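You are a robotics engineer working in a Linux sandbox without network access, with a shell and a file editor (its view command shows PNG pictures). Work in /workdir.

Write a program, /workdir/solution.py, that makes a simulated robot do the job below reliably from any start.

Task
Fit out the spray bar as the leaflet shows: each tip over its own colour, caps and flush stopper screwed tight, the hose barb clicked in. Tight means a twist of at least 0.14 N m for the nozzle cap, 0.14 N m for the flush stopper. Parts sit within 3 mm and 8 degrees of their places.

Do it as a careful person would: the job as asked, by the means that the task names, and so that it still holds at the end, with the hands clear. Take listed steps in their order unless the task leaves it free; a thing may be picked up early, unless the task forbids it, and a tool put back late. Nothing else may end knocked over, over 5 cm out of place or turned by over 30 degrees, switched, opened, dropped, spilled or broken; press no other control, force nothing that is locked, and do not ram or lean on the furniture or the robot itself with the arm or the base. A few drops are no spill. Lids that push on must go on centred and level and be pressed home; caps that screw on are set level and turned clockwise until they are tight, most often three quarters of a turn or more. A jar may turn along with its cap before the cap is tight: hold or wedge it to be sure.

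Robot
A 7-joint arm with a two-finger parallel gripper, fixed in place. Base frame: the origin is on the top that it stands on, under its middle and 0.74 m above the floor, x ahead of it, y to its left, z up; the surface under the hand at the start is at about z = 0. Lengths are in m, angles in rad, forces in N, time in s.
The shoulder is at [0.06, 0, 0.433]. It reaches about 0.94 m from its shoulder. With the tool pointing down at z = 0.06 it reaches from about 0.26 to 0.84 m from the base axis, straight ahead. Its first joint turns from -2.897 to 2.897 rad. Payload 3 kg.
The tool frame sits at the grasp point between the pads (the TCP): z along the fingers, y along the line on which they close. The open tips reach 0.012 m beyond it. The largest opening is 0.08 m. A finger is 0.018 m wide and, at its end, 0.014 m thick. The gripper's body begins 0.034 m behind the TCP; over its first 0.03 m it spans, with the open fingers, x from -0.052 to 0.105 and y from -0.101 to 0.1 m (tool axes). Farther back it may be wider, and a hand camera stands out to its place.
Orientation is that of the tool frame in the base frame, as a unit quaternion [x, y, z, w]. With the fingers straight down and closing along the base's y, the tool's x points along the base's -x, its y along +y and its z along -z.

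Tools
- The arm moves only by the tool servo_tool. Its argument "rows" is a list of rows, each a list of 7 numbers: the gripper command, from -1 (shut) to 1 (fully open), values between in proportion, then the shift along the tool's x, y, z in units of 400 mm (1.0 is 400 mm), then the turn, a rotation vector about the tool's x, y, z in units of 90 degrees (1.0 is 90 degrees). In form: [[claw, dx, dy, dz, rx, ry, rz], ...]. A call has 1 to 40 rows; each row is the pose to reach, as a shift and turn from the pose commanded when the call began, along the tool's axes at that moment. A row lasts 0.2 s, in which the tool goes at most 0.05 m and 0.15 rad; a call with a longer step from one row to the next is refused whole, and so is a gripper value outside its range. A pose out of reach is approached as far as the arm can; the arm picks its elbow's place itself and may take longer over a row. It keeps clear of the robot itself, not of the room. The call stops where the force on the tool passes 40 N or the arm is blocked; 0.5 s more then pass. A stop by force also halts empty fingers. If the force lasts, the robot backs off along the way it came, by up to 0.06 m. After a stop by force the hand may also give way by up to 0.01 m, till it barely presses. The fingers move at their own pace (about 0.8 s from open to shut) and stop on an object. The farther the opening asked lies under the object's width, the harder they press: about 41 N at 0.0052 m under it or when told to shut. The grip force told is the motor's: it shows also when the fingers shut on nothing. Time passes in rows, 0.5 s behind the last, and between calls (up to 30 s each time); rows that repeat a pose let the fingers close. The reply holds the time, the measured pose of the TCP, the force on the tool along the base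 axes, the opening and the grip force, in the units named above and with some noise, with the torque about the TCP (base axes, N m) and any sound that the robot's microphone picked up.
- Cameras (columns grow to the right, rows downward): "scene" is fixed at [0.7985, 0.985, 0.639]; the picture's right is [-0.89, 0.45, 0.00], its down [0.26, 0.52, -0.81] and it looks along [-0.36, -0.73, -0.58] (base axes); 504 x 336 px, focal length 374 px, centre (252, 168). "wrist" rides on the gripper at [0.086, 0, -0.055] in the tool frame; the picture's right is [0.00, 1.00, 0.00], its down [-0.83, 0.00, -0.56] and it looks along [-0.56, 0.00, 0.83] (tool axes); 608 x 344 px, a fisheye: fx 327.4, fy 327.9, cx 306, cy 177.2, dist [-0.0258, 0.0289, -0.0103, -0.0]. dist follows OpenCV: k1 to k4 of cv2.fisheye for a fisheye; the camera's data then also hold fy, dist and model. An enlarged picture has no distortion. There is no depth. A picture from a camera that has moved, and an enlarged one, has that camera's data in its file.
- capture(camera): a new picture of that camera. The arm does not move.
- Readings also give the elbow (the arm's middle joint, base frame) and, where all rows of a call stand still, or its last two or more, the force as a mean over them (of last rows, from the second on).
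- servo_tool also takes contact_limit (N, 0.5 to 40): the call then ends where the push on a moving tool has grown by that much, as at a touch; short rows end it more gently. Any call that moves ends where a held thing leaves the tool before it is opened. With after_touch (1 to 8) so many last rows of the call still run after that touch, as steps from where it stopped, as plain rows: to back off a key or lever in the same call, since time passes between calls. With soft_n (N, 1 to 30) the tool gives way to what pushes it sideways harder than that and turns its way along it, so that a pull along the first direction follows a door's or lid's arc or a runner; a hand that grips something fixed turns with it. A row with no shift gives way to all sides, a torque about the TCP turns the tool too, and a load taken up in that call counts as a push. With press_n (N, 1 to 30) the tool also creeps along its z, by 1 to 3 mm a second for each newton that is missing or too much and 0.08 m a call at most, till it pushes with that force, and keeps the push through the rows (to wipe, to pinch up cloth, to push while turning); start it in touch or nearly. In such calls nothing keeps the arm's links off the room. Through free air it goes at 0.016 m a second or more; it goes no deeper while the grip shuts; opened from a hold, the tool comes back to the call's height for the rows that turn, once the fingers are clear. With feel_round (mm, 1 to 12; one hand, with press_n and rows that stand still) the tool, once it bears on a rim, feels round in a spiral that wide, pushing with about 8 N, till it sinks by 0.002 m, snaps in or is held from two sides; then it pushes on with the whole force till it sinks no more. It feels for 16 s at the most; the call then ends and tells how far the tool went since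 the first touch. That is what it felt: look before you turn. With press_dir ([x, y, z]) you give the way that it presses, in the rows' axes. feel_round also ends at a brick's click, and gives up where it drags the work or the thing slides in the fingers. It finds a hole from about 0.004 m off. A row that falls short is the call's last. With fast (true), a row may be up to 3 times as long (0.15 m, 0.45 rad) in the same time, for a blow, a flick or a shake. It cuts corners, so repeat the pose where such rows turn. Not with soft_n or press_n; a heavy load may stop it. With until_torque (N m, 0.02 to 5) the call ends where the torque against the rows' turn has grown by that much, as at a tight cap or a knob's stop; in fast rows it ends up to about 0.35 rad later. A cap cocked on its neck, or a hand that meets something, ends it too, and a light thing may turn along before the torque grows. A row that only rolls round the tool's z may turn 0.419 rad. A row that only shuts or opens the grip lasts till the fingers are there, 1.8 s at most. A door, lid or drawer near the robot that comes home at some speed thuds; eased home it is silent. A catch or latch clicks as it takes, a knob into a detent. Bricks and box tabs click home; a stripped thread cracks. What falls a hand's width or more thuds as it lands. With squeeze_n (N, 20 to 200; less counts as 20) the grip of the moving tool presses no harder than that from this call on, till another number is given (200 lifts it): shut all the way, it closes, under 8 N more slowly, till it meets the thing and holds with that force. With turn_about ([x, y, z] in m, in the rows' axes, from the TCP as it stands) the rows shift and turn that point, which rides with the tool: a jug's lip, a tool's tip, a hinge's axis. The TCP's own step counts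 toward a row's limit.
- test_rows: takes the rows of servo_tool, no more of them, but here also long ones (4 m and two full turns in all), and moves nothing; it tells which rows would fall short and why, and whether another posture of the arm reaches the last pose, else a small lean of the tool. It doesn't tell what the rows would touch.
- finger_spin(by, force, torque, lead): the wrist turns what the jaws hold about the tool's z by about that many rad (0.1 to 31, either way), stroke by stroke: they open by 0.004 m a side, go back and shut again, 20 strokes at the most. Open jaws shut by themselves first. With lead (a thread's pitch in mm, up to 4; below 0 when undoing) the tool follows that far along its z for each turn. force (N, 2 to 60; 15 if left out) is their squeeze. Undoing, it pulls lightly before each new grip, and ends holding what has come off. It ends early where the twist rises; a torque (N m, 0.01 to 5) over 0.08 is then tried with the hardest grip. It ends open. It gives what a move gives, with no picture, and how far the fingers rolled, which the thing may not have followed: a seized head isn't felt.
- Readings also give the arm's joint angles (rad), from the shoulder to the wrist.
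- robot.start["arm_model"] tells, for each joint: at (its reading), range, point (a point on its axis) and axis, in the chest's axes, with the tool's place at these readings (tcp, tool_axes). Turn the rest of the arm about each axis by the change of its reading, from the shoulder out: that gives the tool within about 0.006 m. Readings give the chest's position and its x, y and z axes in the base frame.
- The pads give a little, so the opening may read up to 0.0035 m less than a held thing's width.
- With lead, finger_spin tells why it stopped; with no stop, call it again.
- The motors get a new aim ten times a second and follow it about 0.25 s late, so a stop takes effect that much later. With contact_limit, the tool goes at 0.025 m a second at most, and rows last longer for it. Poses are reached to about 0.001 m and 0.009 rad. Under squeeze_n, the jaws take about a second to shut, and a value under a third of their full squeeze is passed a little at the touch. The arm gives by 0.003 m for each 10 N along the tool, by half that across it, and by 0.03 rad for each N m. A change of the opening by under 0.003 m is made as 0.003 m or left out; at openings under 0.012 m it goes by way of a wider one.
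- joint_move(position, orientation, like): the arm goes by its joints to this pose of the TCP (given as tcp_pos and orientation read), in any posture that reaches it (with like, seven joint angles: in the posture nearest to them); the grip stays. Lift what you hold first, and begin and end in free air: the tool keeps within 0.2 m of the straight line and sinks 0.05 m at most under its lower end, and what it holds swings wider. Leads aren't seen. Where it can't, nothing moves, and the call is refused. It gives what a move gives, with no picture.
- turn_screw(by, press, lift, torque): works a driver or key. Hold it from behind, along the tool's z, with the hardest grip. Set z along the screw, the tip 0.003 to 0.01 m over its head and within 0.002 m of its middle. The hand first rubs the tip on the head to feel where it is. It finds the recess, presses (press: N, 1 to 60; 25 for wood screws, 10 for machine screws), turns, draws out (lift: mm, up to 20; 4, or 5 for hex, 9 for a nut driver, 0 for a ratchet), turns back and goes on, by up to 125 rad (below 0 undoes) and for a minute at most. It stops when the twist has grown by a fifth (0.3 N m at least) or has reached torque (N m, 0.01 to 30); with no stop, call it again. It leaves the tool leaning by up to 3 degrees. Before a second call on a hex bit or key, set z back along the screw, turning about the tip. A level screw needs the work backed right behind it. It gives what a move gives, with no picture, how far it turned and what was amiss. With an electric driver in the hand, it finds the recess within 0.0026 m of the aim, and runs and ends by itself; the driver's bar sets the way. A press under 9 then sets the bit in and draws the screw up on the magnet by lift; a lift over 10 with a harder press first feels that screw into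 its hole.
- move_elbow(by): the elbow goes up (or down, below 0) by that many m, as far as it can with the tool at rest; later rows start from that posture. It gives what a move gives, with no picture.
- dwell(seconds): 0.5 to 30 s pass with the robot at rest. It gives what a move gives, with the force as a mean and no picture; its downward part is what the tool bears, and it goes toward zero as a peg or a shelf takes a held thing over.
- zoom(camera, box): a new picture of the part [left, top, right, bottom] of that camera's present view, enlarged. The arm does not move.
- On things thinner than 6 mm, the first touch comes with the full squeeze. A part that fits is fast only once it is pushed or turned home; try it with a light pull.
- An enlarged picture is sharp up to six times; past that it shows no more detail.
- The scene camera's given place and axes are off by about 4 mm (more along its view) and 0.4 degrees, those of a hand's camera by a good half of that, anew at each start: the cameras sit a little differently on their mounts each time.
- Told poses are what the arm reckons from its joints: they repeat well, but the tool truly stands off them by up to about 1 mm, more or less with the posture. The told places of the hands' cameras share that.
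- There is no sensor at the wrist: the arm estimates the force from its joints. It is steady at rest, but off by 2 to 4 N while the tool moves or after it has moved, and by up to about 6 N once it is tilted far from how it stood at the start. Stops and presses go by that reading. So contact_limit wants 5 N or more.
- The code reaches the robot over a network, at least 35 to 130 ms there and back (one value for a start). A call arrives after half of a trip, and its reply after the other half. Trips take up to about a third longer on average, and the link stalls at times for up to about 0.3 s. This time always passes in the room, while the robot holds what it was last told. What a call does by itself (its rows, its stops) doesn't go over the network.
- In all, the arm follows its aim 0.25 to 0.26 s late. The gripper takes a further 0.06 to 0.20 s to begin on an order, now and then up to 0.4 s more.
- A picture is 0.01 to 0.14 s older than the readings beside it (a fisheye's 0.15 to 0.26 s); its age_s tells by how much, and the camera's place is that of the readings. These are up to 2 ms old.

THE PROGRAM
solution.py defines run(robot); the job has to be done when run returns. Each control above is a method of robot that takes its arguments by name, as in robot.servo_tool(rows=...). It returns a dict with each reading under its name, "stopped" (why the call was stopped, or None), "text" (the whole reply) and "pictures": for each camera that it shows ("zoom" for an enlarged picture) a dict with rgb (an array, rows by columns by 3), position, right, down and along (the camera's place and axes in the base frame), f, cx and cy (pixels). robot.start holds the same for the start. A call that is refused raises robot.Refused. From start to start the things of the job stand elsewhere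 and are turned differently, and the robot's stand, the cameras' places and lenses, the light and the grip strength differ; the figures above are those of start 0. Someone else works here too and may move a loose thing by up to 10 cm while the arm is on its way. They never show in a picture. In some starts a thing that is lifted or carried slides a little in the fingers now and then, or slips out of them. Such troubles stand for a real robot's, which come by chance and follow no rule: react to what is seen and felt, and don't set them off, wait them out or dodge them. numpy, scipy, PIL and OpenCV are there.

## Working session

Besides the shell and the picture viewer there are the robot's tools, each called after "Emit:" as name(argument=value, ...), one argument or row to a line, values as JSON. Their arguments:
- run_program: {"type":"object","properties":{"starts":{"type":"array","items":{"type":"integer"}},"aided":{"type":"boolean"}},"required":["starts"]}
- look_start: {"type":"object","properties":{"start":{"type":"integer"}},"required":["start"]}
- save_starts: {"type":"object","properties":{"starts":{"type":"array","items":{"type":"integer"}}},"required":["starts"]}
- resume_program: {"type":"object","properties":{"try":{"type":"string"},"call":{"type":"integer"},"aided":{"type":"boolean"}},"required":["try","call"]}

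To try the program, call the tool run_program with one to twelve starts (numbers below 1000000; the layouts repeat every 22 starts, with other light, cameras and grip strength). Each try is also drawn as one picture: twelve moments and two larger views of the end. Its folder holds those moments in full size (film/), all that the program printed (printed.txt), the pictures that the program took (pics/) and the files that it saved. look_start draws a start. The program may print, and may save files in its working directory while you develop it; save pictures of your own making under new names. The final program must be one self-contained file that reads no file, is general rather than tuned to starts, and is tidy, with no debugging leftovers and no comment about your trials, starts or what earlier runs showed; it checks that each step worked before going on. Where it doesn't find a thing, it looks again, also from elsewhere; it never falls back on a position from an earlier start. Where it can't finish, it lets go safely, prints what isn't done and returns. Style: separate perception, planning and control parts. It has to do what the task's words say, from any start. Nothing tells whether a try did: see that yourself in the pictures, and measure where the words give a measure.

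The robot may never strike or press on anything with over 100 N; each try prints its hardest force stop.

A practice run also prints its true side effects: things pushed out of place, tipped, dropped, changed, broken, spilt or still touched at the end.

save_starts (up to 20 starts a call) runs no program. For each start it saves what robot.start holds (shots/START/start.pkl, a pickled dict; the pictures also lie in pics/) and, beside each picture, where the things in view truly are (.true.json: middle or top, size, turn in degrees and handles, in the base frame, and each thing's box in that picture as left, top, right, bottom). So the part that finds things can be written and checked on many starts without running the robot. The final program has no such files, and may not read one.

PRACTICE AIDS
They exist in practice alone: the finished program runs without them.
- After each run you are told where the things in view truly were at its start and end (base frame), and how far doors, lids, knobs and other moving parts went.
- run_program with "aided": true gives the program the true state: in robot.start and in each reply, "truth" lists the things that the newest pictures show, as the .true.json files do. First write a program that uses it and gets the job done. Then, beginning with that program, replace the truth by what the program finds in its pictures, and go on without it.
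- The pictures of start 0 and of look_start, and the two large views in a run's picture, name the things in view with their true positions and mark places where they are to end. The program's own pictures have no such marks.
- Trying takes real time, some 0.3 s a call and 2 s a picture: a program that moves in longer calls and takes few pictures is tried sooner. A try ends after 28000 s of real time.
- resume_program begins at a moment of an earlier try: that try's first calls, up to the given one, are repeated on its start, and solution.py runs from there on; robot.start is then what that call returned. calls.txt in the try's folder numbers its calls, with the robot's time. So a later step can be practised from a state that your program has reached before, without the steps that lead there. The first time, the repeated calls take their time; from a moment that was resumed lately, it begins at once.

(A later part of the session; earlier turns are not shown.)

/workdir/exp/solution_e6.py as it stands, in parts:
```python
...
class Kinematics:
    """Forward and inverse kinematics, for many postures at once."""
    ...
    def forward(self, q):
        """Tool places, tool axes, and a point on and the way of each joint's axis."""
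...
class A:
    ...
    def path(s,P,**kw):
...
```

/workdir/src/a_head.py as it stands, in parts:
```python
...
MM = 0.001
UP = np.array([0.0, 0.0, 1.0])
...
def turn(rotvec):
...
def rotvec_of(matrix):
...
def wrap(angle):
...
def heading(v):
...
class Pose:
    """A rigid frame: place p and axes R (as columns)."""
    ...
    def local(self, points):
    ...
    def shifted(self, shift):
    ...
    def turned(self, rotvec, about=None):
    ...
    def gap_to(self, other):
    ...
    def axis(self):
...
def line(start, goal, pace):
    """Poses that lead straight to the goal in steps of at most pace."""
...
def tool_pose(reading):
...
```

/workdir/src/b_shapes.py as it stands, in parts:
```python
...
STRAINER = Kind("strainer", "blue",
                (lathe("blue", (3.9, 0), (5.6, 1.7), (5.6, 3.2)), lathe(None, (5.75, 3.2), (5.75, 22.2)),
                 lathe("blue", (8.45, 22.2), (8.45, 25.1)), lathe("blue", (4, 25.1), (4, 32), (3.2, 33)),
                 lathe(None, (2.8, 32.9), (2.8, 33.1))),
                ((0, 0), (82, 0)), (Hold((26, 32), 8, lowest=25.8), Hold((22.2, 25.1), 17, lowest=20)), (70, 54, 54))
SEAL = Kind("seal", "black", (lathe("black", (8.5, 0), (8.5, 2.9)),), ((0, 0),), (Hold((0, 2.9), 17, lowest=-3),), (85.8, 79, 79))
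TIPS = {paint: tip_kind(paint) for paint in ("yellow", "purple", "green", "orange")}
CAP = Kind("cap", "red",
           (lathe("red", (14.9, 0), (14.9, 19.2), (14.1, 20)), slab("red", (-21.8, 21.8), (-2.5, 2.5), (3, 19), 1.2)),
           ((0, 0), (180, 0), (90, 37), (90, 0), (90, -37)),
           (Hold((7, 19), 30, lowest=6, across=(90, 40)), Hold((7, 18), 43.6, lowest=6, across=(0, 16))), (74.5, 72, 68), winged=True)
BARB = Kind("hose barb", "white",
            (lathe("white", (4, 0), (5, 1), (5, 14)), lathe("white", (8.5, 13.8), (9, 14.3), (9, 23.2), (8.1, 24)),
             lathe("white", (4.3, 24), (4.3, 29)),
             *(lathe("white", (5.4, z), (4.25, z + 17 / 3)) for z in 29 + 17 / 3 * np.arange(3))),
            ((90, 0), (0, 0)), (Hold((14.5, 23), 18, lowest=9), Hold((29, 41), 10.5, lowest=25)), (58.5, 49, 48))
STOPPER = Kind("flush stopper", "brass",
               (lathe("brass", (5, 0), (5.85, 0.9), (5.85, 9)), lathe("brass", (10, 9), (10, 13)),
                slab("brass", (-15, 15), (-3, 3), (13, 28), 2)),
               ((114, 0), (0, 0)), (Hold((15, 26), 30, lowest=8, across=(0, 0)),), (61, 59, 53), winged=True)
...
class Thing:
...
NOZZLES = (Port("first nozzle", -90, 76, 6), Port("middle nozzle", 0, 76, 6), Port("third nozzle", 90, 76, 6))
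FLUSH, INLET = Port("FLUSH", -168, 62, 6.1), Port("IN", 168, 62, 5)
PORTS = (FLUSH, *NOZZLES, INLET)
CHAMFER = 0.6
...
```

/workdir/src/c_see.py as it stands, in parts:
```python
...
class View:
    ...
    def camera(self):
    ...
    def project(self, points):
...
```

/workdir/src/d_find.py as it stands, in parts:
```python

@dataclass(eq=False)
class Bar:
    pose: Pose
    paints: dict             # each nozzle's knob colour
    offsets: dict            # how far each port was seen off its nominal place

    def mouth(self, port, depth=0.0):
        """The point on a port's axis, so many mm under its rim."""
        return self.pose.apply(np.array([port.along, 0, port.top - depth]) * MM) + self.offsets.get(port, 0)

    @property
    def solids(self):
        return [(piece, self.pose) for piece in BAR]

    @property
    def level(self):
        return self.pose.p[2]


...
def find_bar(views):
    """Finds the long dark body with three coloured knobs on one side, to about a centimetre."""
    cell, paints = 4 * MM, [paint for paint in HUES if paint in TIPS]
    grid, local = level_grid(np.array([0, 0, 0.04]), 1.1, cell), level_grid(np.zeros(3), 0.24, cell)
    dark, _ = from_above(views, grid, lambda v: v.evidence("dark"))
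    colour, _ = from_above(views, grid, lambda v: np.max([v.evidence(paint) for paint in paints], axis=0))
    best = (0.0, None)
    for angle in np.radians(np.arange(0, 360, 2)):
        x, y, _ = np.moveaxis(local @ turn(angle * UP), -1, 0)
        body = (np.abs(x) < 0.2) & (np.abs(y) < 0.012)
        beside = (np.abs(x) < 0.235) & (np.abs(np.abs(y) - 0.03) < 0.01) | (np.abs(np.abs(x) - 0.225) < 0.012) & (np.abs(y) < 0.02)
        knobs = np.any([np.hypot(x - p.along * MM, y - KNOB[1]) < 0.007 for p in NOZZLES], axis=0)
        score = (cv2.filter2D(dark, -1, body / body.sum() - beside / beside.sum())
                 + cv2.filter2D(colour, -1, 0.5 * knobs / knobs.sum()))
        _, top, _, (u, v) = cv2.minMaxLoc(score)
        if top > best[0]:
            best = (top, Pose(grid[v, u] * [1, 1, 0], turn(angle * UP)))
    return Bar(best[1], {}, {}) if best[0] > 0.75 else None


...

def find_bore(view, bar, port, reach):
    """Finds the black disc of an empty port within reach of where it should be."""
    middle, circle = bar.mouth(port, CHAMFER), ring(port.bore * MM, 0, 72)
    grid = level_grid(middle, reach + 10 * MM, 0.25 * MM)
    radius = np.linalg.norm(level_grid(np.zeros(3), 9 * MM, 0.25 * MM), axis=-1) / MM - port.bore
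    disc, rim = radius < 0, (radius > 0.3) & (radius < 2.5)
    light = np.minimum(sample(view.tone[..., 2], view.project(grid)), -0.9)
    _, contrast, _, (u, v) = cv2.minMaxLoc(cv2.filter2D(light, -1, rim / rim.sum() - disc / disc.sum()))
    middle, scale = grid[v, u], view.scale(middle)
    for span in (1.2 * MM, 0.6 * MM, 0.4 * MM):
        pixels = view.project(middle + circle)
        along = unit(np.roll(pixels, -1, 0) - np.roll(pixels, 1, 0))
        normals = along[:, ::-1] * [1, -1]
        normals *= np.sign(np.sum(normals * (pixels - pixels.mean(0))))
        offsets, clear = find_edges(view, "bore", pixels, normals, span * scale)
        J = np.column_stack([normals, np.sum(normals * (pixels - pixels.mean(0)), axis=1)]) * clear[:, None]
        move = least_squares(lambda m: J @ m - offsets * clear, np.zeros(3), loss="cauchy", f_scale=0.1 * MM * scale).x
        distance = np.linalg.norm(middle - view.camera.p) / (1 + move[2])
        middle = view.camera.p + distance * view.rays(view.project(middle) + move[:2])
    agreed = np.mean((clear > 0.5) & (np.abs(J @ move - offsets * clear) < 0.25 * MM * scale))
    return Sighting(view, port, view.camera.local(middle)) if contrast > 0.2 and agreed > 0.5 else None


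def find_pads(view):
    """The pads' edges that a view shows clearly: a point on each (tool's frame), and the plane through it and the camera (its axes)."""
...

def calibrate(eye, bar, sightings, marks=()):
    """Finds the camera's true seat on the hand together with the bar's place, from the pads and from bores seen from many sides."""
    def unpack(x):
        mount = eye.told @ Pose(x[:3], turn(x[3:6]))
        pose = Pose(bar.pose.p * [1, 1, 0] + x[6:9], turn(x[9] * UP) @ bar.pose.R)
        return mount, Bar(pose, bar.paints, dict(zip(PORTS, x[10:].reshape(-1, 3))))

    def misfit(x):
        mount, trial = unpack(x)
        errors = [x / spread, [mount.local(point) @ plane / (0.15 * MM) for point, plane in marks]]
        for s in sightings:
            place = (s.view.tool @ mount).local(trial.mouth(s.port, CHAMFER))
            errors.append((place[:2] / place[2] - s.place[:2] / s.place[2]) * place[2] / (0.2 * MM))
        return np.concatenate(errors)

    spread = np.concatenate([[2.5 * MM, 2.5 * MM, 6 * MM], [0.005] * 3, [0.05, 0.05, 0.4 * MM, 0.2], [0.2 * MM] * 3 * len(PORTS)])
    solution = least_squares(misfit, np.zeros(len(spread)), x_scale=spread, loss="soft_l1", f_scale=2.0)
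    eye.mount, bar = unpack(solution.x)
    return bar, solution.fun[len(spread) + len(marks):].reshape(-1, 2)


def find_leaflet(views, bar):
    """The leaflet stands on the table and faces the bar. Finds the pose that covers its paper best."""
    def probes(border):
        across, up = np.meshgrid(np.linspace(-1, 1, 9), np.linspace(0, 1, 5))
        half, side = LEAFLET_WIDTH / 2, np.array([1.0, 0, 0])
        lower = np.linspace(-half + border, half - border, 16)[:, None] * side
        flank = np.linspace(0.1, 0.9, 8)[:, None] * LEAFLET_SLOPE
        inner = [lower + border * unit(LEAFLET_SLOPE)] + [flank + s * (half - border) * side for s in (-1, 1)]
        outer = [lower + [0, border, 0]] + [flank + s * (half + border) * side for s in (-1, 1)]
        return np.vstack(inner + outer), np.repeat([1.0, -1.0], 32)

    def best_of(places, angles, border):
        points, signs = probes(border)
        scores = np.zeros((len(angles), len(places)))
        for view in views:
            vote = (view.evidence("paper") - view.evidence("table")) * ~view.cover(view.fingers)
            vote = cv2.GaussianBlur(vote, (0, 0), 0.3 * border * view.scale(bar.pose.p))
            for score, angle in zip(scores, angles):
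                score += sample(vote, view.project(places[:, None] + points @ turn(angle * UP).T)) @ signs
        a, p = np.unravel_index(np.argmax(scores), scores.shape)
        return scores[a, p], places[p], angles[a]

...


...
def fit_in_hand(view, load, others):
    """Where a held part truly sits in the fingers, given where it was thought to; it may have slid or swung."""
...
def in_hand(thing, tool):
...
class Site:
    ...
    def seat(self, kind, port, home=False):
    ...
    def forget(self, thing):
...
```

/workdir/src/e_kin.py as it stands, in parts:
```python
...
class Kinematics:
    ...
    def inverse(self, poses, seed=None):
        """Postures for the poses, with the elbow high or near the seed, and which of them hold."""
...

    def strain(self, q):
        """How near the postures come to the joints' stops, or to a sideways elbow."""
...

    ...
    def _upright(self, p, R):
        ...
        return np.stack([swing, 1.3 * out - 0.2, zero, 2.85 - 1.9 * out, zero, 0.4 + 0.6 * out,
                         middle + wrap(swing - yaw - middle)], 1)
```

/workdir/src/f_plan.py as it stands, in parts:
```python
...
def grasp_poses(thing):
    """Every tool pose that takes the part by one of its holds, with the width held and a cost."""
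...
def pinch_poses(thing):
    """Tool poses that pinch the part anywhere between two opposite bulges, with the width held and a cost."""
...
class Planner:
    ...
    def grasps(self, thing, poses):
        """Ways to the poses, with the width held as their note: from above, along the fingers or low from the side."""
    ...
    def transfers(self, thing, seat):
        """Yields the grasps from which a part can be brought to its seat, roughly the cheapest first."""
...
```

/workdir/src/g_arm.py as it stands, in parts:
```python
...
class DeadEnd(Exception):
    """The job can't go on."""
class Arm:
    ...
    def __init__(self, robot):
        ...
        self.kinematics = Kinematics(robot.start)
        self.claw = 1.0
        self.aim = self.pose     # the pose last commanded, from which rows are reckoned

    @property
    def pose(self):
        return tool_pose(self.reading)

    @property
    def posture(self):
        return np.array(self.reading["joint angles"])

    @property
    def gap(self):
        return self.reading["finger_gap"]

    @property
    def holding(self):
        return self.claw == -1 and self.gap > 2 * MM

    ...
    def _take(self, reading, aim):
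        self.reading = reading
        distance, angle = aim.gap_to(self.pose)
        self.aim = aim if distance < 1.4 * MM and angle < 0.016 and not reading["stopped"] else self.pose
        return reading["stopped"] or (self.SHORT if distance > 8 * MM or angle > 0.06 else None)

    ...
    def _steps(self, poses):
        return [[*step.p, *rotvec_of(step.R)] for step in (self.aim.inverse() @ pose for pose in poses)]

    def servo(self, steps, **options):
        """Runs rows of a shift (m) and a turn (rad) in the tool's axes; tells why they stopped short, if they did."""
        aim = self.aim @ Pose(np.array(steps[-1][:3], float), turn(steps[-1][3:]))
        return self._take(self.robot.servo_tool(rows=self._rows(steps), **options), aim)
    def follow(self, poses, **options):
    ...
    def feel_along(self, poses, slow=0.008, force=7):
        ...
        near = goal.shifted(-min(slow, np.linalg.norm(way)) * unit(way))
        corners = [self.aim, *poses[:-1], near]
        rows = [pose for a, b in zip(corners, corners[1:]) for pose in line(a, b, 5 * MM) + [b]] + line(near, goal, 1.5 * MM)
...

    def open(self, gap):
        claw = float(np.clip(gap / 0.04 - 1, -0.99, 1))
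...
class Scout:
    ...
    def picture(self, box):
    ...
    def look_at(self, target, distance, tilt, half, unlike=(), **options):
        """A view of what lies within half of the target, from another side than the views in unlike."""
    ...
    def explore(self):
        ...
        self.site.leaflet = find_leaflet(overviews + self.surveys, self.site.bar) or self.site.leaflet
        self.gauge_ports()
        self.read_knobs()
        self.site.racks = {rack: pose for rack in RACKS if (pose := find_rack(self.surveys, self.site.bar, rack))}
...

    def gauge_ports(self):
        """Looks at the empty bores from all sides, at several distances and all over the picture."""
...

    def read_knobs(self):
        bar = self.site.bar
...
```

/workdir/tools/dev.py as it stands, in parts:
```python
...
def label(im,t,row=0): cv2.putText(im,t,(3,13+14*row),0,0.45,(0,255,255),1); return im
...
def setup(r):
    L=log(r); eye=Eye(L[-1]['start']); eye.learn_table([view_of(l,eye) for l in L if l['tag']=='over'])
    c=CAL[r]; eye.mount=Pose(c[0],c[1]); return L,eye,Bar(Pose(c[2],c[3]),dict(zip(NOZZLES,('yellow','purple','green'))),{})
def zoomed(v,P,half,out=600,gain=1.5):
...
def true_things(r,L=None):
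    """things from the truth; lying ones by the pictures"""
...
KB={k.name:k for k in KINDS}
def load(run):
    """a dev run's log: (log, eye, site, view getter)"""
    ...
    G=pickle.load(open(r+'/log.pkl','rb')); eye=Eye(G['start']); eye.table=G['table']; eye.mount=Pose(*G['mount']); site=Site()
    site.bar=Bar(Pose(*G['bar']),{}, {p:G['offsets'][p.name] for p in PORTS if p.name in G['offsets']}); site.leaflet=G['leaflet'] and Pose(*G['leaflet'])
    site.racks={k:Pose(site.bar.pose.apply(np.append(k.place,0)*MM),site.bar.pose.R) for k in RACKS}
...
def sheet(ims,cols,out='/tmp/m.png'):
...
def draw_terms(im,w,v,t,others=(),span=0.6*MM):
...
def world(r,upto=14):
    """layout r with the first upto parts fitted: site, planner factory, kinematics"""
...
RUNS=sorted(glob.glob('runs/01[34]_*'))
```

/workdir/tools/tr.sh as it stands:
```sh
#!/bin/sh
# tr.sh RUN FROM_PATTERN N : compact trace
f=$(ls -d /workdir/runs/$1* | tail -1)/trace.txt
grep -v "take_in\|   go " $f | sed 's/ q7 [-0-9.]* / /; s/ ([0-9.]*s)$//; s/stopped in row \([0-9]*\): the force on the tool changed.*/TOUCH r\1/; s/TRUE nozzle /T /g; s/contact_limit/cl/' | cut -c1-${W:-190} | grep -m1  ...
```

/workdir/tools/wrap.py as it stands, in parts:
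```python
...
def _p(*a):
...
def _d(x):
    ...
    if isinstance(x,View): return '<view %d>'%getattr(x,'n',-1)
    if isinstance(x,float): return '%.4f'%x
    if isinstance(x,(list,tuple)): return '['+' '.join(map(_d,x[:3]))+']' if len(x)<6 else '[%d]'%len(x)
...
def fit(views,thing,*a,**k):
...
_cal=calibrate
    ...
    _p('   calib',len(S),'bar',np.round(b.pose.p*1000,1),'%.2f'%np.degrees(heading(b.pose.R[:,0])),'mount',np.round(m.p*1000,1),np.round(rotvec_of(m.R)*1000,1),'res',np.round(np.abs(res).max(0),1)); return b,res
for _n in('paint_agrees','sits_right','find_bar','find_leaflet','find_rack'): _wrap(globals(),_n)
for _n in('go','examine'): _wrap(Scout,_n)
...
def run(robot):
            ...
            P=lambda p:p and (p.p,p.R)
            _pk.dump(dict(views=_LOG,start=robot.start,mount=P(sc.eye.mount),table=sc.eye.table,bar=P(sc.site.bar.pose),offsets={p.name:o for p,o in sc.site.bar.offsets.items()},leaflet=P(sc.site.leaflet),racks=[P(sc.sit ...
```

```bash
cd /workdir; export PYTHONPATH=$PYTHONPATH:.; cat > /tmp/o.py <<'E'
exec(open('tools/dev.py').read())
ALL=[]
for r in ['016_start66','016_start67','016_start68','018_start69','022_start71']+['023_start%d'%s for s in range(88,94)]:
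    G,eye,site,V=load(r); S=[]; kin=Kinematics(G['start'])
    for n in range(5,min(26,len(G["views"]))):
        v=V(n)
        if G['views'][n]['loose']: break
        if v.f<1000: continue
        p=min(PORTS,key=lambda p:np.linalg.norm(v.project(site.bar.mouth(p))-v.frame/2)); s=find_bore(v,site.bar,p,3*MM)
        if s: S.append(s); s.q=G['views'][n]['q']
    M=[m for v in [V(n) for n in range(8) if V(n).f<700] for m in find_pads(v)]
    bar=site.bar; Q=np.array([s.q for s in S]); tp,tR,pts,ax=kin.forward(Q)
    out=[]
    for sj,sl,so_,sz in ((1e-6,1e-7,0.2e-3,1e-7),(1e-6,1e-7,1e-7,1e-7),(1e-3,1e-7,1e-7,1e-7),(2e-3,1e-7,1e-7,1e-7),(1e-3,1e-7,1e-7,0.5e-3),(1e-3,0.3e-3,1e-7,1e-7),(1e-6,0.4e-3,1e-7,1e-7)):
        spread=np.concatenate([[2.5*MM,2.5*MM,4*MM],[0.004]*3,[0.05,0.05,0.4*MM,0.2],sj*np.array([1,1,1,1,2,2,2]),[sl]*12,[so_]*15,[sz]*2])
        def mis(x):
            mount=eye.told@Pose(x[:3],turn(x[3:6])); b=Bar(Pose(bar.pose.p*[1,1,0]+x[6:9],turn(x[9]*UP)@bar.pose.R),{}, dict(zip(PORTS,x[29:44].reshape(5,3))))
            e=[x/spread,[mount.local(p)@pl/(0.1*MM) for p,pl in M]]
            for k,s in enumerate(S):
                d=x[10:17]; T=s.view.tool; w=d@ax[k]; t=np.sum(d[:,None]*np.cross(ax[k],T.p-pts[k]),0)
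                for j,l in zip((1,3,4,5),x[17:29].reshape(4,3)):
                    e1=ax[k,j]; e2=ax[k,j+1]; t=t+l@np.array([e1,e2,np.cross(e1,e2)])
                T=T.turned(w).shifted(t); pl=(T@mount).local(b.mouth(s.port,CHAMFER)+UP*x[44+(s.port in NOZZLES)])
                e.append((pl[:2]/pl[2]-s.place[:2]/s.place[2])*pl[2]/(0.13*MM))
            return np.concatenate(e)
        so=least_squares(mis,np.zeros(len(spread)),x_scale=spread,max_nfev=4); J=so.jac*spread; H=J@np.linalg.inv(J.T@J)@J.T; k0=len(spread)+len(M)
        loo=np.array([np.linalg.solve(np.eye(2)-H[k:k+2,k:k+2],so.fun[k:k+2]) for k in range(k0,len(so.fun),2)])*0.13
        out.append(np.sqrt(np.mean(loo**2)))
        if sz>1e-4: Z=np.round((so.x[44:46]+so.x[8])*1000,1)
    print(r,np.round(out,2),Z); ALL.append(out)
print(np.sqrt(np.mean(np.square(ALL),0)))
E
time python3 /tmp/o.py
```

```text
016_start66 [0.33 0.31 0.26 0.27 0.28 0.24 0.25] [-0.  -0.3]
016_start67 [0.17 0.24 0.27 0.28 0.26 0.26 0.23] [ 0.1 -0.5]
016_start68 [0.35 0.3  0.31 0.33 0.33 0.28 0.28] [-0.1 -0.3]
018_start69 [0.23 0.28 0.29 0.29 0.32 0.25 0.21] [-0.3 -0.5]
022_start71 [0.33 0.31 0.37 0.4  0.38 0.38 0.34] [0.2 0.3]
023_start88 [0.53 0.58 0.22 0.23 0.23 0.24 0.48] [-0.2 -0.4]
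023_start89 [0.22 0.22 0.21 0.22 0.2  0.24 0.23] [ 0.3 -0.1]
023_start90 [0.31 0.26 0.28 0.3  0.29 0.29 0.26] [-0.4 -0.3]
023_start91 [0.26 0.22 0.26 0.27 0.27 0.26 0.26] [-0.4 -0.5]
023_start92 [0.32 0.31 0.25 0.25 0.27 0.28 0.28] [ 0.1 -0.2]
023_start93 [0.39 0.33 0.33 0.31 0.39 0.37 0.37] [-0.  -0.2]
[0.3244 0.3182 0.2805 0.2898 0.299  0.2849 0.2995]
real	0m24.366s
user	0m42.078s
sys	0m0.296s
```

```bash
cd /workdir; W=210 tools/tr.sh 023_start93 "do hose" 48 | grep -v "   #.*joint\|servo [1-6] "; W=210 tools/tr.sh 023_start90 "do hose" 30 | grep  "in hand\|TOUCH\|feel"
```

```text
>> do hose barb IN
     #396 view 97
     #398 view 98
   examine <hose barb [703.2 429.3  11.2] fl2.2 tilt90 yaw35 m0.72> -> <hose barb [699.6 423.9   8.5] fl-0.5 tilt90 yaw-143 m0.88>
>> pick <hose barb [699.6 423.9   8.5] fl-0.5 tilt90 yaw-143 m0.88> generator
     #402 view 99 TRUE hose barb [0.699, 0.424, 0.009] tilt90 yaw-54.0 z[-0.002, 0.02]
   fit [<view 99>] <hose barb [699.2 423.9   8.4] fl-0.6 tilt90 yaw-144 m0.81> moved [-0.4  0.  -0.1]
     #403 servo 20 {'cl': 7} t754 [703.3 418.3  15.9] F [0.0, 0.3, 1.3] Mz -0.07 gap 58.7  
   feel_along [[703.7 417.9  75.9] [703.7 417.9  15.9]] -> 0.0000
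     #406 view 100
   in hand <hose barb [699.3 423.3  68. ] fl59.0 tilt91 yaw-145 m0.77> moved [0.7 0.2 0.3] [0.6 0.  1. ]
>> lay_down 
     #410 servo 17 {'cl': 7} t766 [321.  374.5  16.1] F [-0.5, -0.1, 2.7] Mz 0.01 gap 45.0  
   feel_along [[321.2 374.6  61.2] [321.2 374.6  15.7]] -> 0.0000
     #414 view 101
     #416 view 102
   examine <hose barb [315.1 371.6   8.5] fl-0.5 tilt90 yaw-68 m1.00> -> <hose barb [314.6 371.7   8.5] fl-0.5 tilt90 yaw-68 m0.93>
>> pick <hose barb [314.6 371.7   8.5] fl-0.5 tilt90 yaw-68 m0.93> chain
     #420 view 103 TRUE hose barb [0.314, 0.372, 0.009] tilt90 yaw23.0 z[-0.002, 0.02]
   fit [<view 103>] <hose barb [314.4 371.4   8.5] fl-0.7 tilt89 yaw-67 m0.83> moved [-0.2 -0.4 -0.1]
     #421 servo 20 {'cl': 7} t790 [313.6 373.2  14.3] F [-0.8, 0.7, 1.6] Mz 0.03 gap 30.2  
   feel_along [[313.7 373.   74.5] [313.7 373.   14.5]] -> 0.0000
     #424 view 104
   in hand <hose barb [314.4 369.5  71.4] fl62.4 tilt96 yaw-68 m0.64> moved [ 0.5  0.1 -3.2] [ 0.1 -7.2  0.7]
>> put [554.2 390.3  48.5] IN
     #428 view 105
   in hand <hose barb [556.4 388.6 120.9] fl97.6 tilt7 yaw45 m0.97> moved [-0.4  0.1  3.3] [-0.   6.6 -0.3]
     #429 servo 21 {'cl': 9} t804 [550.1 394.6  80.7] F [2.0, -2.5, 1.1] Mz 0.13 gap 16.6  ['TOUCH r19
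   feel_along [[550.2 394.7 119.4] [550.2 394.7  72.9]] 0.0175 9 -> 0.0078
     #431 view 106
   feel_along [[ 662.6 -304.    75. ] [ 662.6 -304.    15. ]] -> 0.0000
   in hand <hose barb [ 662.3 -299.6   68.7] fl59.5 tilt89 yaw93 m0.62> moved [0.1 0.1 0. ] [-0.  -0.2  0. ]
   in hand <hose barb [ 617.5 -214.9  122.4] fl99.4 tilt0 yaw-15 m0.96> moved [ 0.  -0.  -0.1] [ 0.  -0.2  0. ]
     #387 servo 21 {'cl': 9} t684 [ 619.5 -209.5   78.7] F [-2.1, 0.8, -1.3] Mz -0.27 gap 16.6  ['TOUCH r20
   feel_along [[ 619.7 -209.4  118.1] [ 619.7 -209.4   71.6]] 0.0175 9 -> 0.0071
   in hand <hose barb [ 618.7 -215.   121.9] fl98.9 tilt0 yaw-15 m0.94> moved [ 0. -0. -0.] [-0.  -0.1 -0. ]
     #390 servo 21 {'cl': 9} t691 [ 619.9 -209.    79.1] F [-1.9, 1.5, 0.6] Mz -0.3 gap 16.6  ['TOUCH r20
   feel_along [[ 620.  -208.3  118.1] [ 620.  -208.3   71.6]] 0.0175 9 -> 0.0075
```

```bash
cd /workdir; export PYTHONPATH=$PYTHONPATH:.; cat > /tmp/e.py <<'E'
from tools.ed import sub
sub('d_find.py','''    offsets: dict            # how far each port was seen off its nominal place
''','',' * MM) + self.offsets.get(port, 0)',' * MM)','Bar(best[1], {}, {})','Bar(best[1], {})',
('@dataclass(eq=False)\nclass Sighting:','def find_bore('),'''@dataclass(eq=False)
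class Sighting:
    """A port's bore as seen from one posture of the arm: its middle in the camera's axes."""
    port: Port
    view: View
    posture: np.ndarray
    place: np.ndarray


''',
'''    """Finds the black disc of an empty port within reach of where it should be."""''','''    """The middle of an empty port's black disc (camera's axes), if that shows within reach of where it should be."""''',
'return Sighting(view, port, view.camera.local(middle)) if','return view.camera.local(middle) if',
('def calibrate(','def find_leaflet('),'''def calibrate(eye, kinematics, bar, sightings, marks):
    """Finds the camera's true seat on the hand, the errors of the joints' readings and the bar's place, all together.

    Returns these, and how far each sighting disagrees with them.
    """
    def unpack(x):
        return eye.told @ Pose(x[:3], turn(x[3:6])), x[6:13], Bar(Pose(bar.pose.p * [1, 1, 0] + x[13:16], turn(x[16] * UP) @ bar.pose.R), bar.paints)

    def misfit(x):
        mount, offsets, trial = unpack(x)
        errors = [x / spread, [mount.local(point) @ plane / (0.1 * MM) for point, plane in marks]]
        for s, error in zip(sightings, kinematics.errors([s.posture for s in sightings], offsets)):
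            place = (error @ s.view.tool @ mount).local(trial.mouth(s.port, CHAMFER))
            errors.append((place[:2] / place[2] - s.place[:2] / s.place[2]) * place[2] / (0.15 * MM))
        return np.concatenate(errors)

    spread = np.concatenate([[2.5 * MM, 2.5 * MM, 4 * MM], [0.004] * 3, [0.001] * 4, [0.002] * 3, [0.05, 0.05, 0.3 * MM, 0.2]])
    solution = least_squares(misfit, np.zeros(len(spread)), x_scale=spread, loss="soft_l1", f_scale=2.5)
    return *unpack(solution.x), np.linalg.norm(solution.fun[len(spread) + len(marks):].reshape(-1, 2), axis=1) * 0.15 * MM


''')
sub('e_kin.py','''    def strain(self, q):''','''    def errors(self, postures, offsets):
        """For each posture, the motion from the told pose of the tool to its true one, given the joints' errors."""
        told, true = (map(Pose, *self.forward(np.add(postures, extra))[:2]) for extra in (0, offsets))
        return [b @ a.inverse() for a, b in zip(told, true)]

    def strain(self, q):''','''swing - yaw - middle)], 1)

''','''swing - yaw - middle)], 1)
''')
sub('g_arm.py',('        self.claw = 1.0\n','    @property\n    def posture'),'''        self.claw = 1.0
        self.offsets = np.zeros(7)               # how far the joints truly stand off their readings
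        self._aim = tool_pose(robot.start)

    @property
    def error(self):
        return self.kinematics.errors([self.posture], self.offsets)[0]

    @property
    def pose(self):
        return self.error @ tool_pose(self.reading)

    @property
    def aim(self):
        """The pose last commanded, from which rows are reckoned."""
        return self.error @ self._aim

''',
'''        distance, angle = aim.gap_to(self.pose)
        self.aim = aim if distance < 1.4 * MM and angle < 0.016 and not reading["stopped"] else self.pose
''','''        distance, angle = aim.gap_to(tool_pose(reading))
        self._aim = aim if distance < 1.4 * MM and angle < 0.016 and not reading["stopped"] else tool_pose(reading)
''',
'''        return [[*step.p, *rotvec_of(step.R)] for step in (self.aim.inverse() @ pose for pose in poses)]
''','''        back = self.aim.inverse()
        return [[*step.p, *rotvec_of(step.R)] for step in (back @ pose for pose in poses)]
''','aim = self.aim @ Pose(np.array(steps','aim = self._aim @ Pose(np.array(steps',
('        corners = [self.aim,','    def open('),'''        stops = [self.aim, *poses[:-1], near]
        stopped = self.follow([pose for a, b in zip(stops, stops[1:]) for pose in line(a, b, 5 * MM) + [b]], contact_limit=force)
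        if not stopped:
            self._aim = tool_pose(self.reading)      # so that the last rows make up for what the arm lags behind
            stopped = self.follow([near, near, *line(near, goal, 1.5 * MM)], contact_limit=force)
        return goal.gap_to(self.pose)[0] if stopped else 0.0

''',
'''        self.gauge_ports()
''','''        self.gauge_ports(overviews + self.surveys)
''',
('    def gauge_ports(self):','    def read_knobs('),'''    def gauge_ports(self, wide_views):
        """Calibrates on the pads, and on the empty bores seen from all sides, at several distances and all over the picture."""
        site, views, sightings = self.site, [], []
        plan = zip(itertools.cycle((NOZZLES[1], NOZZLES[0], FLUSH, NOZZLES[1], NOZZLES[2], INLET)), itertools.cycle((0.22, 0.17, 0.15, 0.15, 0.24)),
                   itertools.cycle(((0, (0,)), (20, (0,)), (-20, (0,)), (15, (90, -90)))))
        for port, distance, (aside, rolls) in itertools.islice(plan, 24):
            earlier = views[-2:] + [s.view for s in sightings if s.port is port]
            try:
                views.append(self.look_at(site.bar.mouth(port), distance, 30, 0.03, earlier, aside=aside, rolls=rolls, leeway=10))
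            except Setback:
                continue
            place = find_bore(views[-1], site.bar, port, 15 * MM if len(sightings) < 3 else 5 * MM)
            if place is None:
                continue
            sightings.append(Sighting(port, views[-1], self.arm.posture, place))
            marks = [mark for view in wide_views for mark in find_pads(view)] if len(sightings) > 6 else []
            self.eye.mount, offsets, site.bar, misfit = calibrate(self.eye, self.arm.kinematics, site.bar, sightings, marks)
            if len(sightings) > 5 and misfit.max() > MM:
                del sightings[misfit.argmax()]
            elif len(sightings) >= 16:
                break
        if len(sightings) < 7:
            raise DeadEnd("the bar's ports can't be made out")
        self.eye.mount, self.arm.offsets, site.bar, _ = calibrate(self.eye, self.arm.kinematics, site.bar, sightings, marks)

''')
sub('/workdir/tools/wrap.py',('def calibrate(eye','for _n in(\'paint'),'''def calibrate(eye,kin,bar,S,M):
    mount,o,b,res=out=_cal(eye,kin,bar,S,M); m=eye.told.inverse()@mount; a=np.round(heading(b.pose.R[:,0])/(np.pi/4))*np.pi/4
    _p('   calib',len(S),len(M),'bar',np.round(b.pose.p@turn(a*UP)*1000,1),'%.2f'%np.degrees(heading(b.pose.R[:,0])),'mount',np.round(m.p*1000,1),np.round(rotvec_of(m.R)*1000,1),'joints',np.round(o*1000,1),'res %.2f %.2f'%(1000*np.sqrt(np.mean(res**2)),1000*res.max())); return out
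''',"offsets={p.name:o for p,o in sc.site.bar.offsets.items()}","joints=sc.arm.offsets","for _n in('paint_agrees','sits_right'","for _n in('seal_shows','sits_right'","    if isinstance(x,float): return","    if isinstance(x,(float,np.floating)): return")
sub('/workdir/tools/dev.py',"('yellow','purple','green'))),{})","('yellow','purple','green'))))","Bar(Pose(*G['bar']),{}, {p:G['offsets'][p.name] for p in PORTS if p.name in G['offsets']})","Bar(Pose(*G['bar']),{})")
E
python3 /tmp/e.py
cat >> tools/dev.py <<'E'
def recal(run):
    """an old run's log with the new calibration applied"""
    G,eye,site,V=load(run); S=[]; kin=Kinematics(G['start'])
    for n in range(5,min(26,len(G["views"]))):
        v=V(n)
        if G['views'][n]['loose']: break
        if v.f<1000: continue
        p=min(PORTS,key=lambda p:np.linalg.norm(v.project(site.bar.mouth(p))-v.frame/2)); s=find_bore(v,site.bar,p,3*MM)
        if s is not None: S.append(Sighting(p,v,G['views'][n]['q'],s))
    M=[m for v in [V(n) for n in range(8) if V(n).f<700] for m in find_pads(v)]
    eye.mount,off,site.bar,res=calibrate(eye,kin,site.bar,S,M)
    def W(n):
        v=V(n); e=kin.errors([G['views'][n]['q']],off)[0]; v.tool=e@v.tool; v.loads=[Thing(t.kind,e@t.pose,t.match) for t in v.loads]; return v
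    return G,eye,site,W
E
cat > /tmp/o.py <<'E'
exec(open('tools/dev.py').read())
ims=[]
for r in ('023_start89','023_start90','023_start93','023_start92'):
    G,eye,site,V=recal(r); ns=[n for n,l in enumerate(G['views']) if 'load' in l and l['load'][0][0]=='hose barb']
    if r[-2:]=='93': ns=ns[1:]
    if r[-2:]=='92': ns=ns[-2:]
    v0=V(ns[0]); start=in_hand(v0.loads[0],v0.tool)
    for n in ns[:2]:
        v=V(n); old=in_hand(v.loads[1],v.tool); new=fit_in_hand(v,start,[]); lo=in_hand(fit([v],Thing(BARB,v.tool@new.pose),(1.5*MM,0.4*MM,1.5*MM,0.03,0.1,0.05),v.tool.R,reach=1*MM),v.tool)
        f=lambda t:'%s %.1f m%.2f'%(np.round(t.pose.p*1000,1),np.degrees(np.arctan2(t.pose.axis[0],-t.pose.axis[2])),t.match)
        print(r,n,'plan',f(start),'old',f(old),'new',f(new),'loose',f(lo))
        t=Thing(BARB,v.tool@new.pose); im,w=zoomed(v,t.middle,0.026,450,1.0); ims.append(label(draw_terms(im,w,v,t),'%s %d'%(r[-2:],n)))
sheet(ims,4)
E
python3 /tmp/o.py
```

```text
023_start89 100 plan [-18.8   0.    6. ] 89.2 m0.97 old [-19.1   0.3   5.8] 89.4 m0.88 new [-19.    0.    5.8] 89.4 m0.93 loose [-18.7   0.    5.5] 89.3 m0.89
023_start89 101 plan [-18.8   0.    6. ] 89.2 m0.97 old [-19.    0.3   5.6] 89.5 m0.96 new [-19.    0.1   5.7] 89.5 m0.97 loose [-18.4   0.    5.4] 89.3 m0.98
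023_start90 97 plan [-18.5  -0.    8. ] 83.1 m0.99 old [-18.4   0.    8. ] 83.3 m0.62 new [-18.2  -0.1   8. ] 83.3 m0.61 loose [-18.3  -0.1   6.8] 84.9 m0.66
023_start90 98 plan [-18.5  -0.    8. ] 83.1 m0.99 old [-18.3   0.    7.9] 83.4 m0.96 new [-18.2  -0.    7.8] 83.6 m0.95 loose [-17.8  -0.    7.5] 83.4 m0.96
023_start93 104 plan [-18.1   0.5  12.3] 71.5 m0.83 old [-18.4   0.4   6.2] 78.7 m0.64 new [-18.7   0.4   6.2] 78.6 m0.63 loose [-19.    0.4   6.3] 78.8 m0.63
023_start93 105 plan [-18.1   0.5  12.3] 71.5 m0.83 old [-18.1   0.6  12.1] 72.1 m0.97 new [-18.3   0.3  12.1] 71.8 m0.99 loose [-18.2   0.3  11.9] 71.8 m0.99
023_start92 102 plan [-17.8  -0.3  12.8] 71.2 m1.00 old [-17.8  -0.   12.8] 71.2 m0.91 new [-17.9  -0.2  12.7] 71.3 m0.91 loose [-17.9  -0.2  12.7] 71.3 m0.93
023_start92 103 plan [-17.8  -0.3  12.8] 71.2 m1.00 old [-17.6   0.1  12.7] 71.5 m0.93 new [-17.8  -0.1  12.6] 71.6 m0.92 loose [-17.4  -0.1  12.3] 71.5 m0.92
```

View /tmp/m.png

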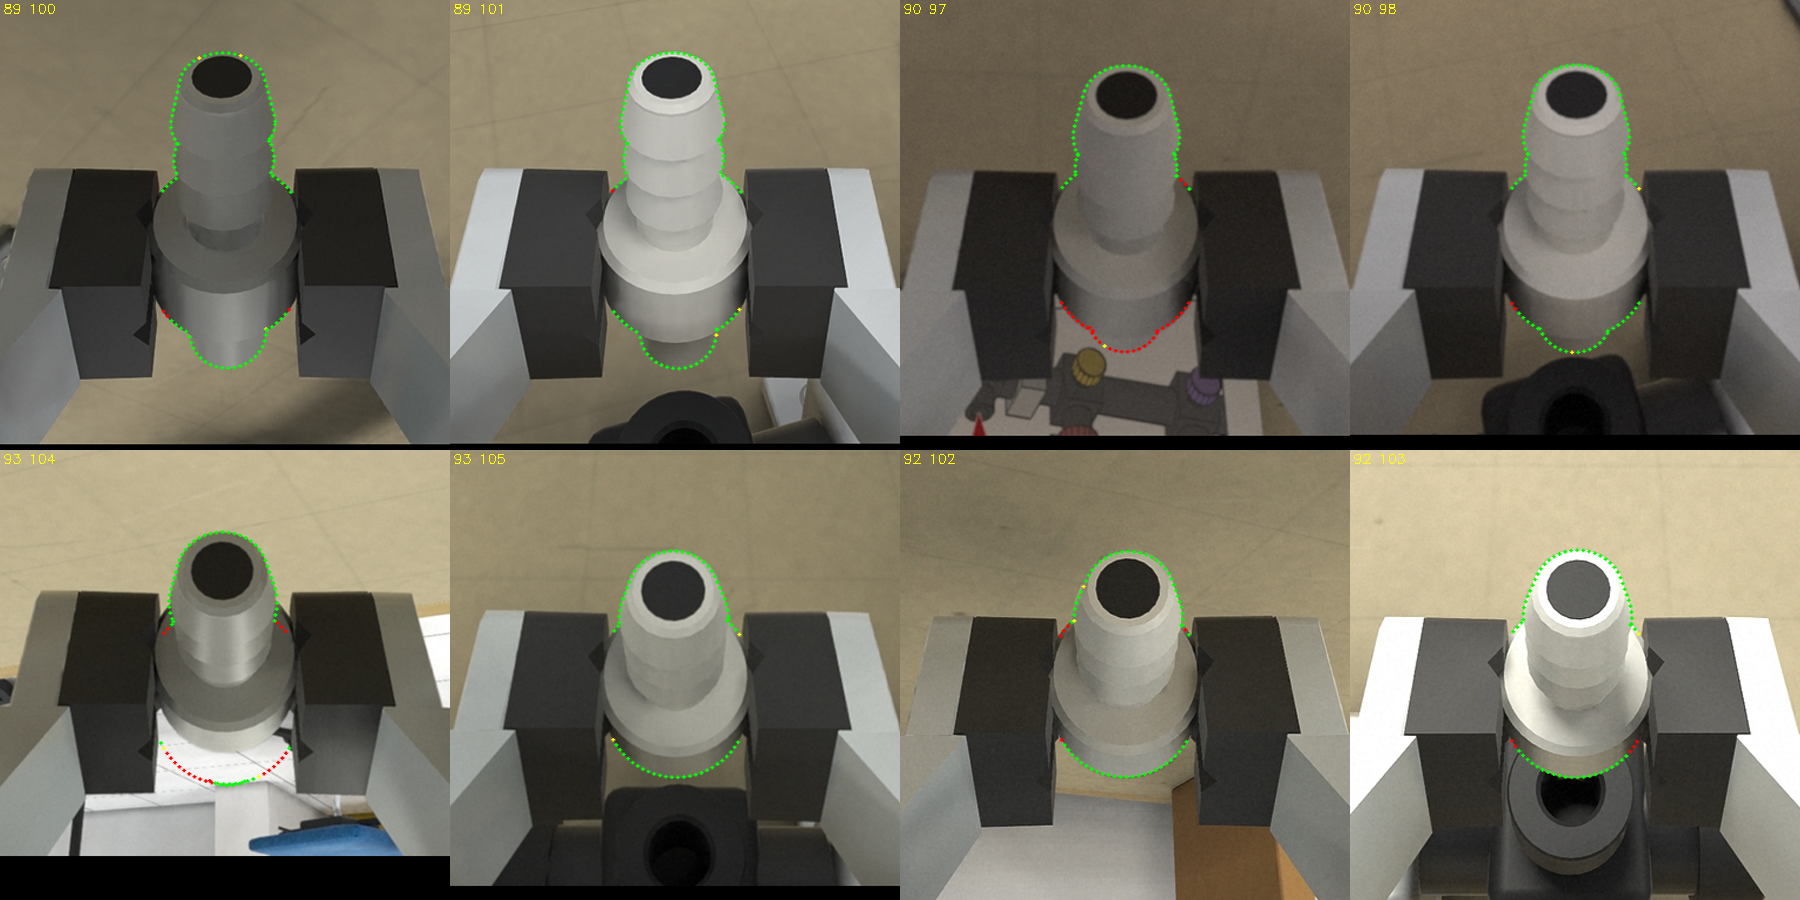

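```bash
cd /workdir; export PYTHONPATH=$PYTHONPATH:.; cat > tools/plan.py <<'E'
exec(open('tools/dev.py').read())
import os
for r in RUNS[int(sys.argv[1])::int(sys.argv[2])]:
    site,P,eye=world(r,0); f='/tmp/true_%s.pkl'%r[-2:]
    if not os.path.exists(f): pickle.dump([(t.kind.name,t.pose.p,t.pose.R) for t in true_things(r)],open(f,'wb'))
    site.loose=[Thing(KB[k],Pose(p,R)) for k,p,R in pickle.load(open(f,'rb'))]
    steps=[(k,p) for ks in([STRAINER]*3,[SEAL]*3,[TIPS[c] for c in('yellow','purple','green')],[CAP]*3) for k,p in zip(ks,NOZZLES)]+[(BARB,INLET),(STOPPER,FLUSH)]
    out=[]
    for k,p in steps:
        th=next(t for t in site.loose if t.kind is k); pl=P(th); t0=time.time(); g=next(pl.transfers(th,site.seat(k,p)),None); loc=np.round(site.bar.pose.local(th.middle)*1000).astype(int)
        if g is None:
            g=next(pl.grasps(th,grasp_poses(th)),None); how='hold'
            if g is None: g=next(pl.grasps(th,pinch_poses(th)),None); how='pinch' if g else 'NONE'
            out.append('%s%s:%s%s(%.0fs)'%(k.name.split()[-1],loc,how,'%.1f'%g.cost if g else '',time.time()-t0))
        elif g.cost>7.5+2*(k is STOPPER): out.append('%s%s:c%.1f'%(k.name.split()[-1],loc,g.cost))
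        site.forget(th); site.fitted.append(Thing(k,site.seat(k,p,True)))
    print(int(r[-2:])%22,*out,flush=True)
E
export OMP_NUM_THREADS=1 OPENBLAS_NUM_THREADS=1; (python3 tools/plan.py 0 2 > /tmp/a.txt 2>&1 &  python3 tools/plan.py 1 2 > /tmp/b.txt 2>&1; wait); sort -n /tmp/a.txt /tmp/b.txt
```

```text
0 stopper[154  99   9]:pinch2.6(4s)
1
2 stopper[ 9 80 10]:pinch2.8(6s)
3 stopper[-232 -122    9]:hold0.4(7s)
4 barb[ 325 -227   10]:pinch5.5(7s) stopper[  91 -110    9]:hold2.8(3s)
5 barb[294 -77   9]:pinch0.9(4s) stopper[99 84  9]:pinch2.6(6s)
6 cap[-338   22   11]:pinch3.6(13s) stopper[ 88 -34  10]:pinch4.4(8s)
7 barb[139 -52   9]:hold2.1(4s)
8 barb[33 42  9]:pinch3.1(13s)
9 stopper[-388  -92    9]:pinch1.0(2s)
10 cap[-164 -271   10]:pinch3.4(7s) barb[ 32 -97  14]:pinch0.3(9s)
11
12 barb[ 12 -35  10]:pinch2.8(14s) stopper[-45  27   9]:NONE(8s)
13 tip[-184   37    8]:pinch5.4(14s) barb[-112  -49    9]:pinch0.9(9s) stopper[25 39  9]:pinch5.7(7s)
14
15 stopper[26 77  9]:pinch2.8(7s)
16 barb[-218   98    9]:pinch0.8(5s)
17 cap[-52  27  10]:NONE(33s)
18 barb[-227   52    9]:pinch0.9(5s) stopper[-69 -48   9]:pinch3.0(6s)
19 stopper[-10 -46   9]:pinch3.3(7s)
20 stopper[135  93   9]:hold1.0(6s)
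21 cap[-24  38  10]:pinch3.0(37s) stopper[  59 -161    9]:hold1.4(2s)
```

```bash
cd /workdir && ls && wc -l src/*.py
```

```text
exp
pics
runs
shots
solution.py
src
start0
tools
   106 src/a_head.py
   223 src/b_shapes.py
   265 src/c_see.py
   366 src/d_find.py
    90 src/e_kin.py
   366 src/f_plan.py
   264 src/g_arm.py
   249 src/h_job.py
    65 src/kin.py
  1994 total
```

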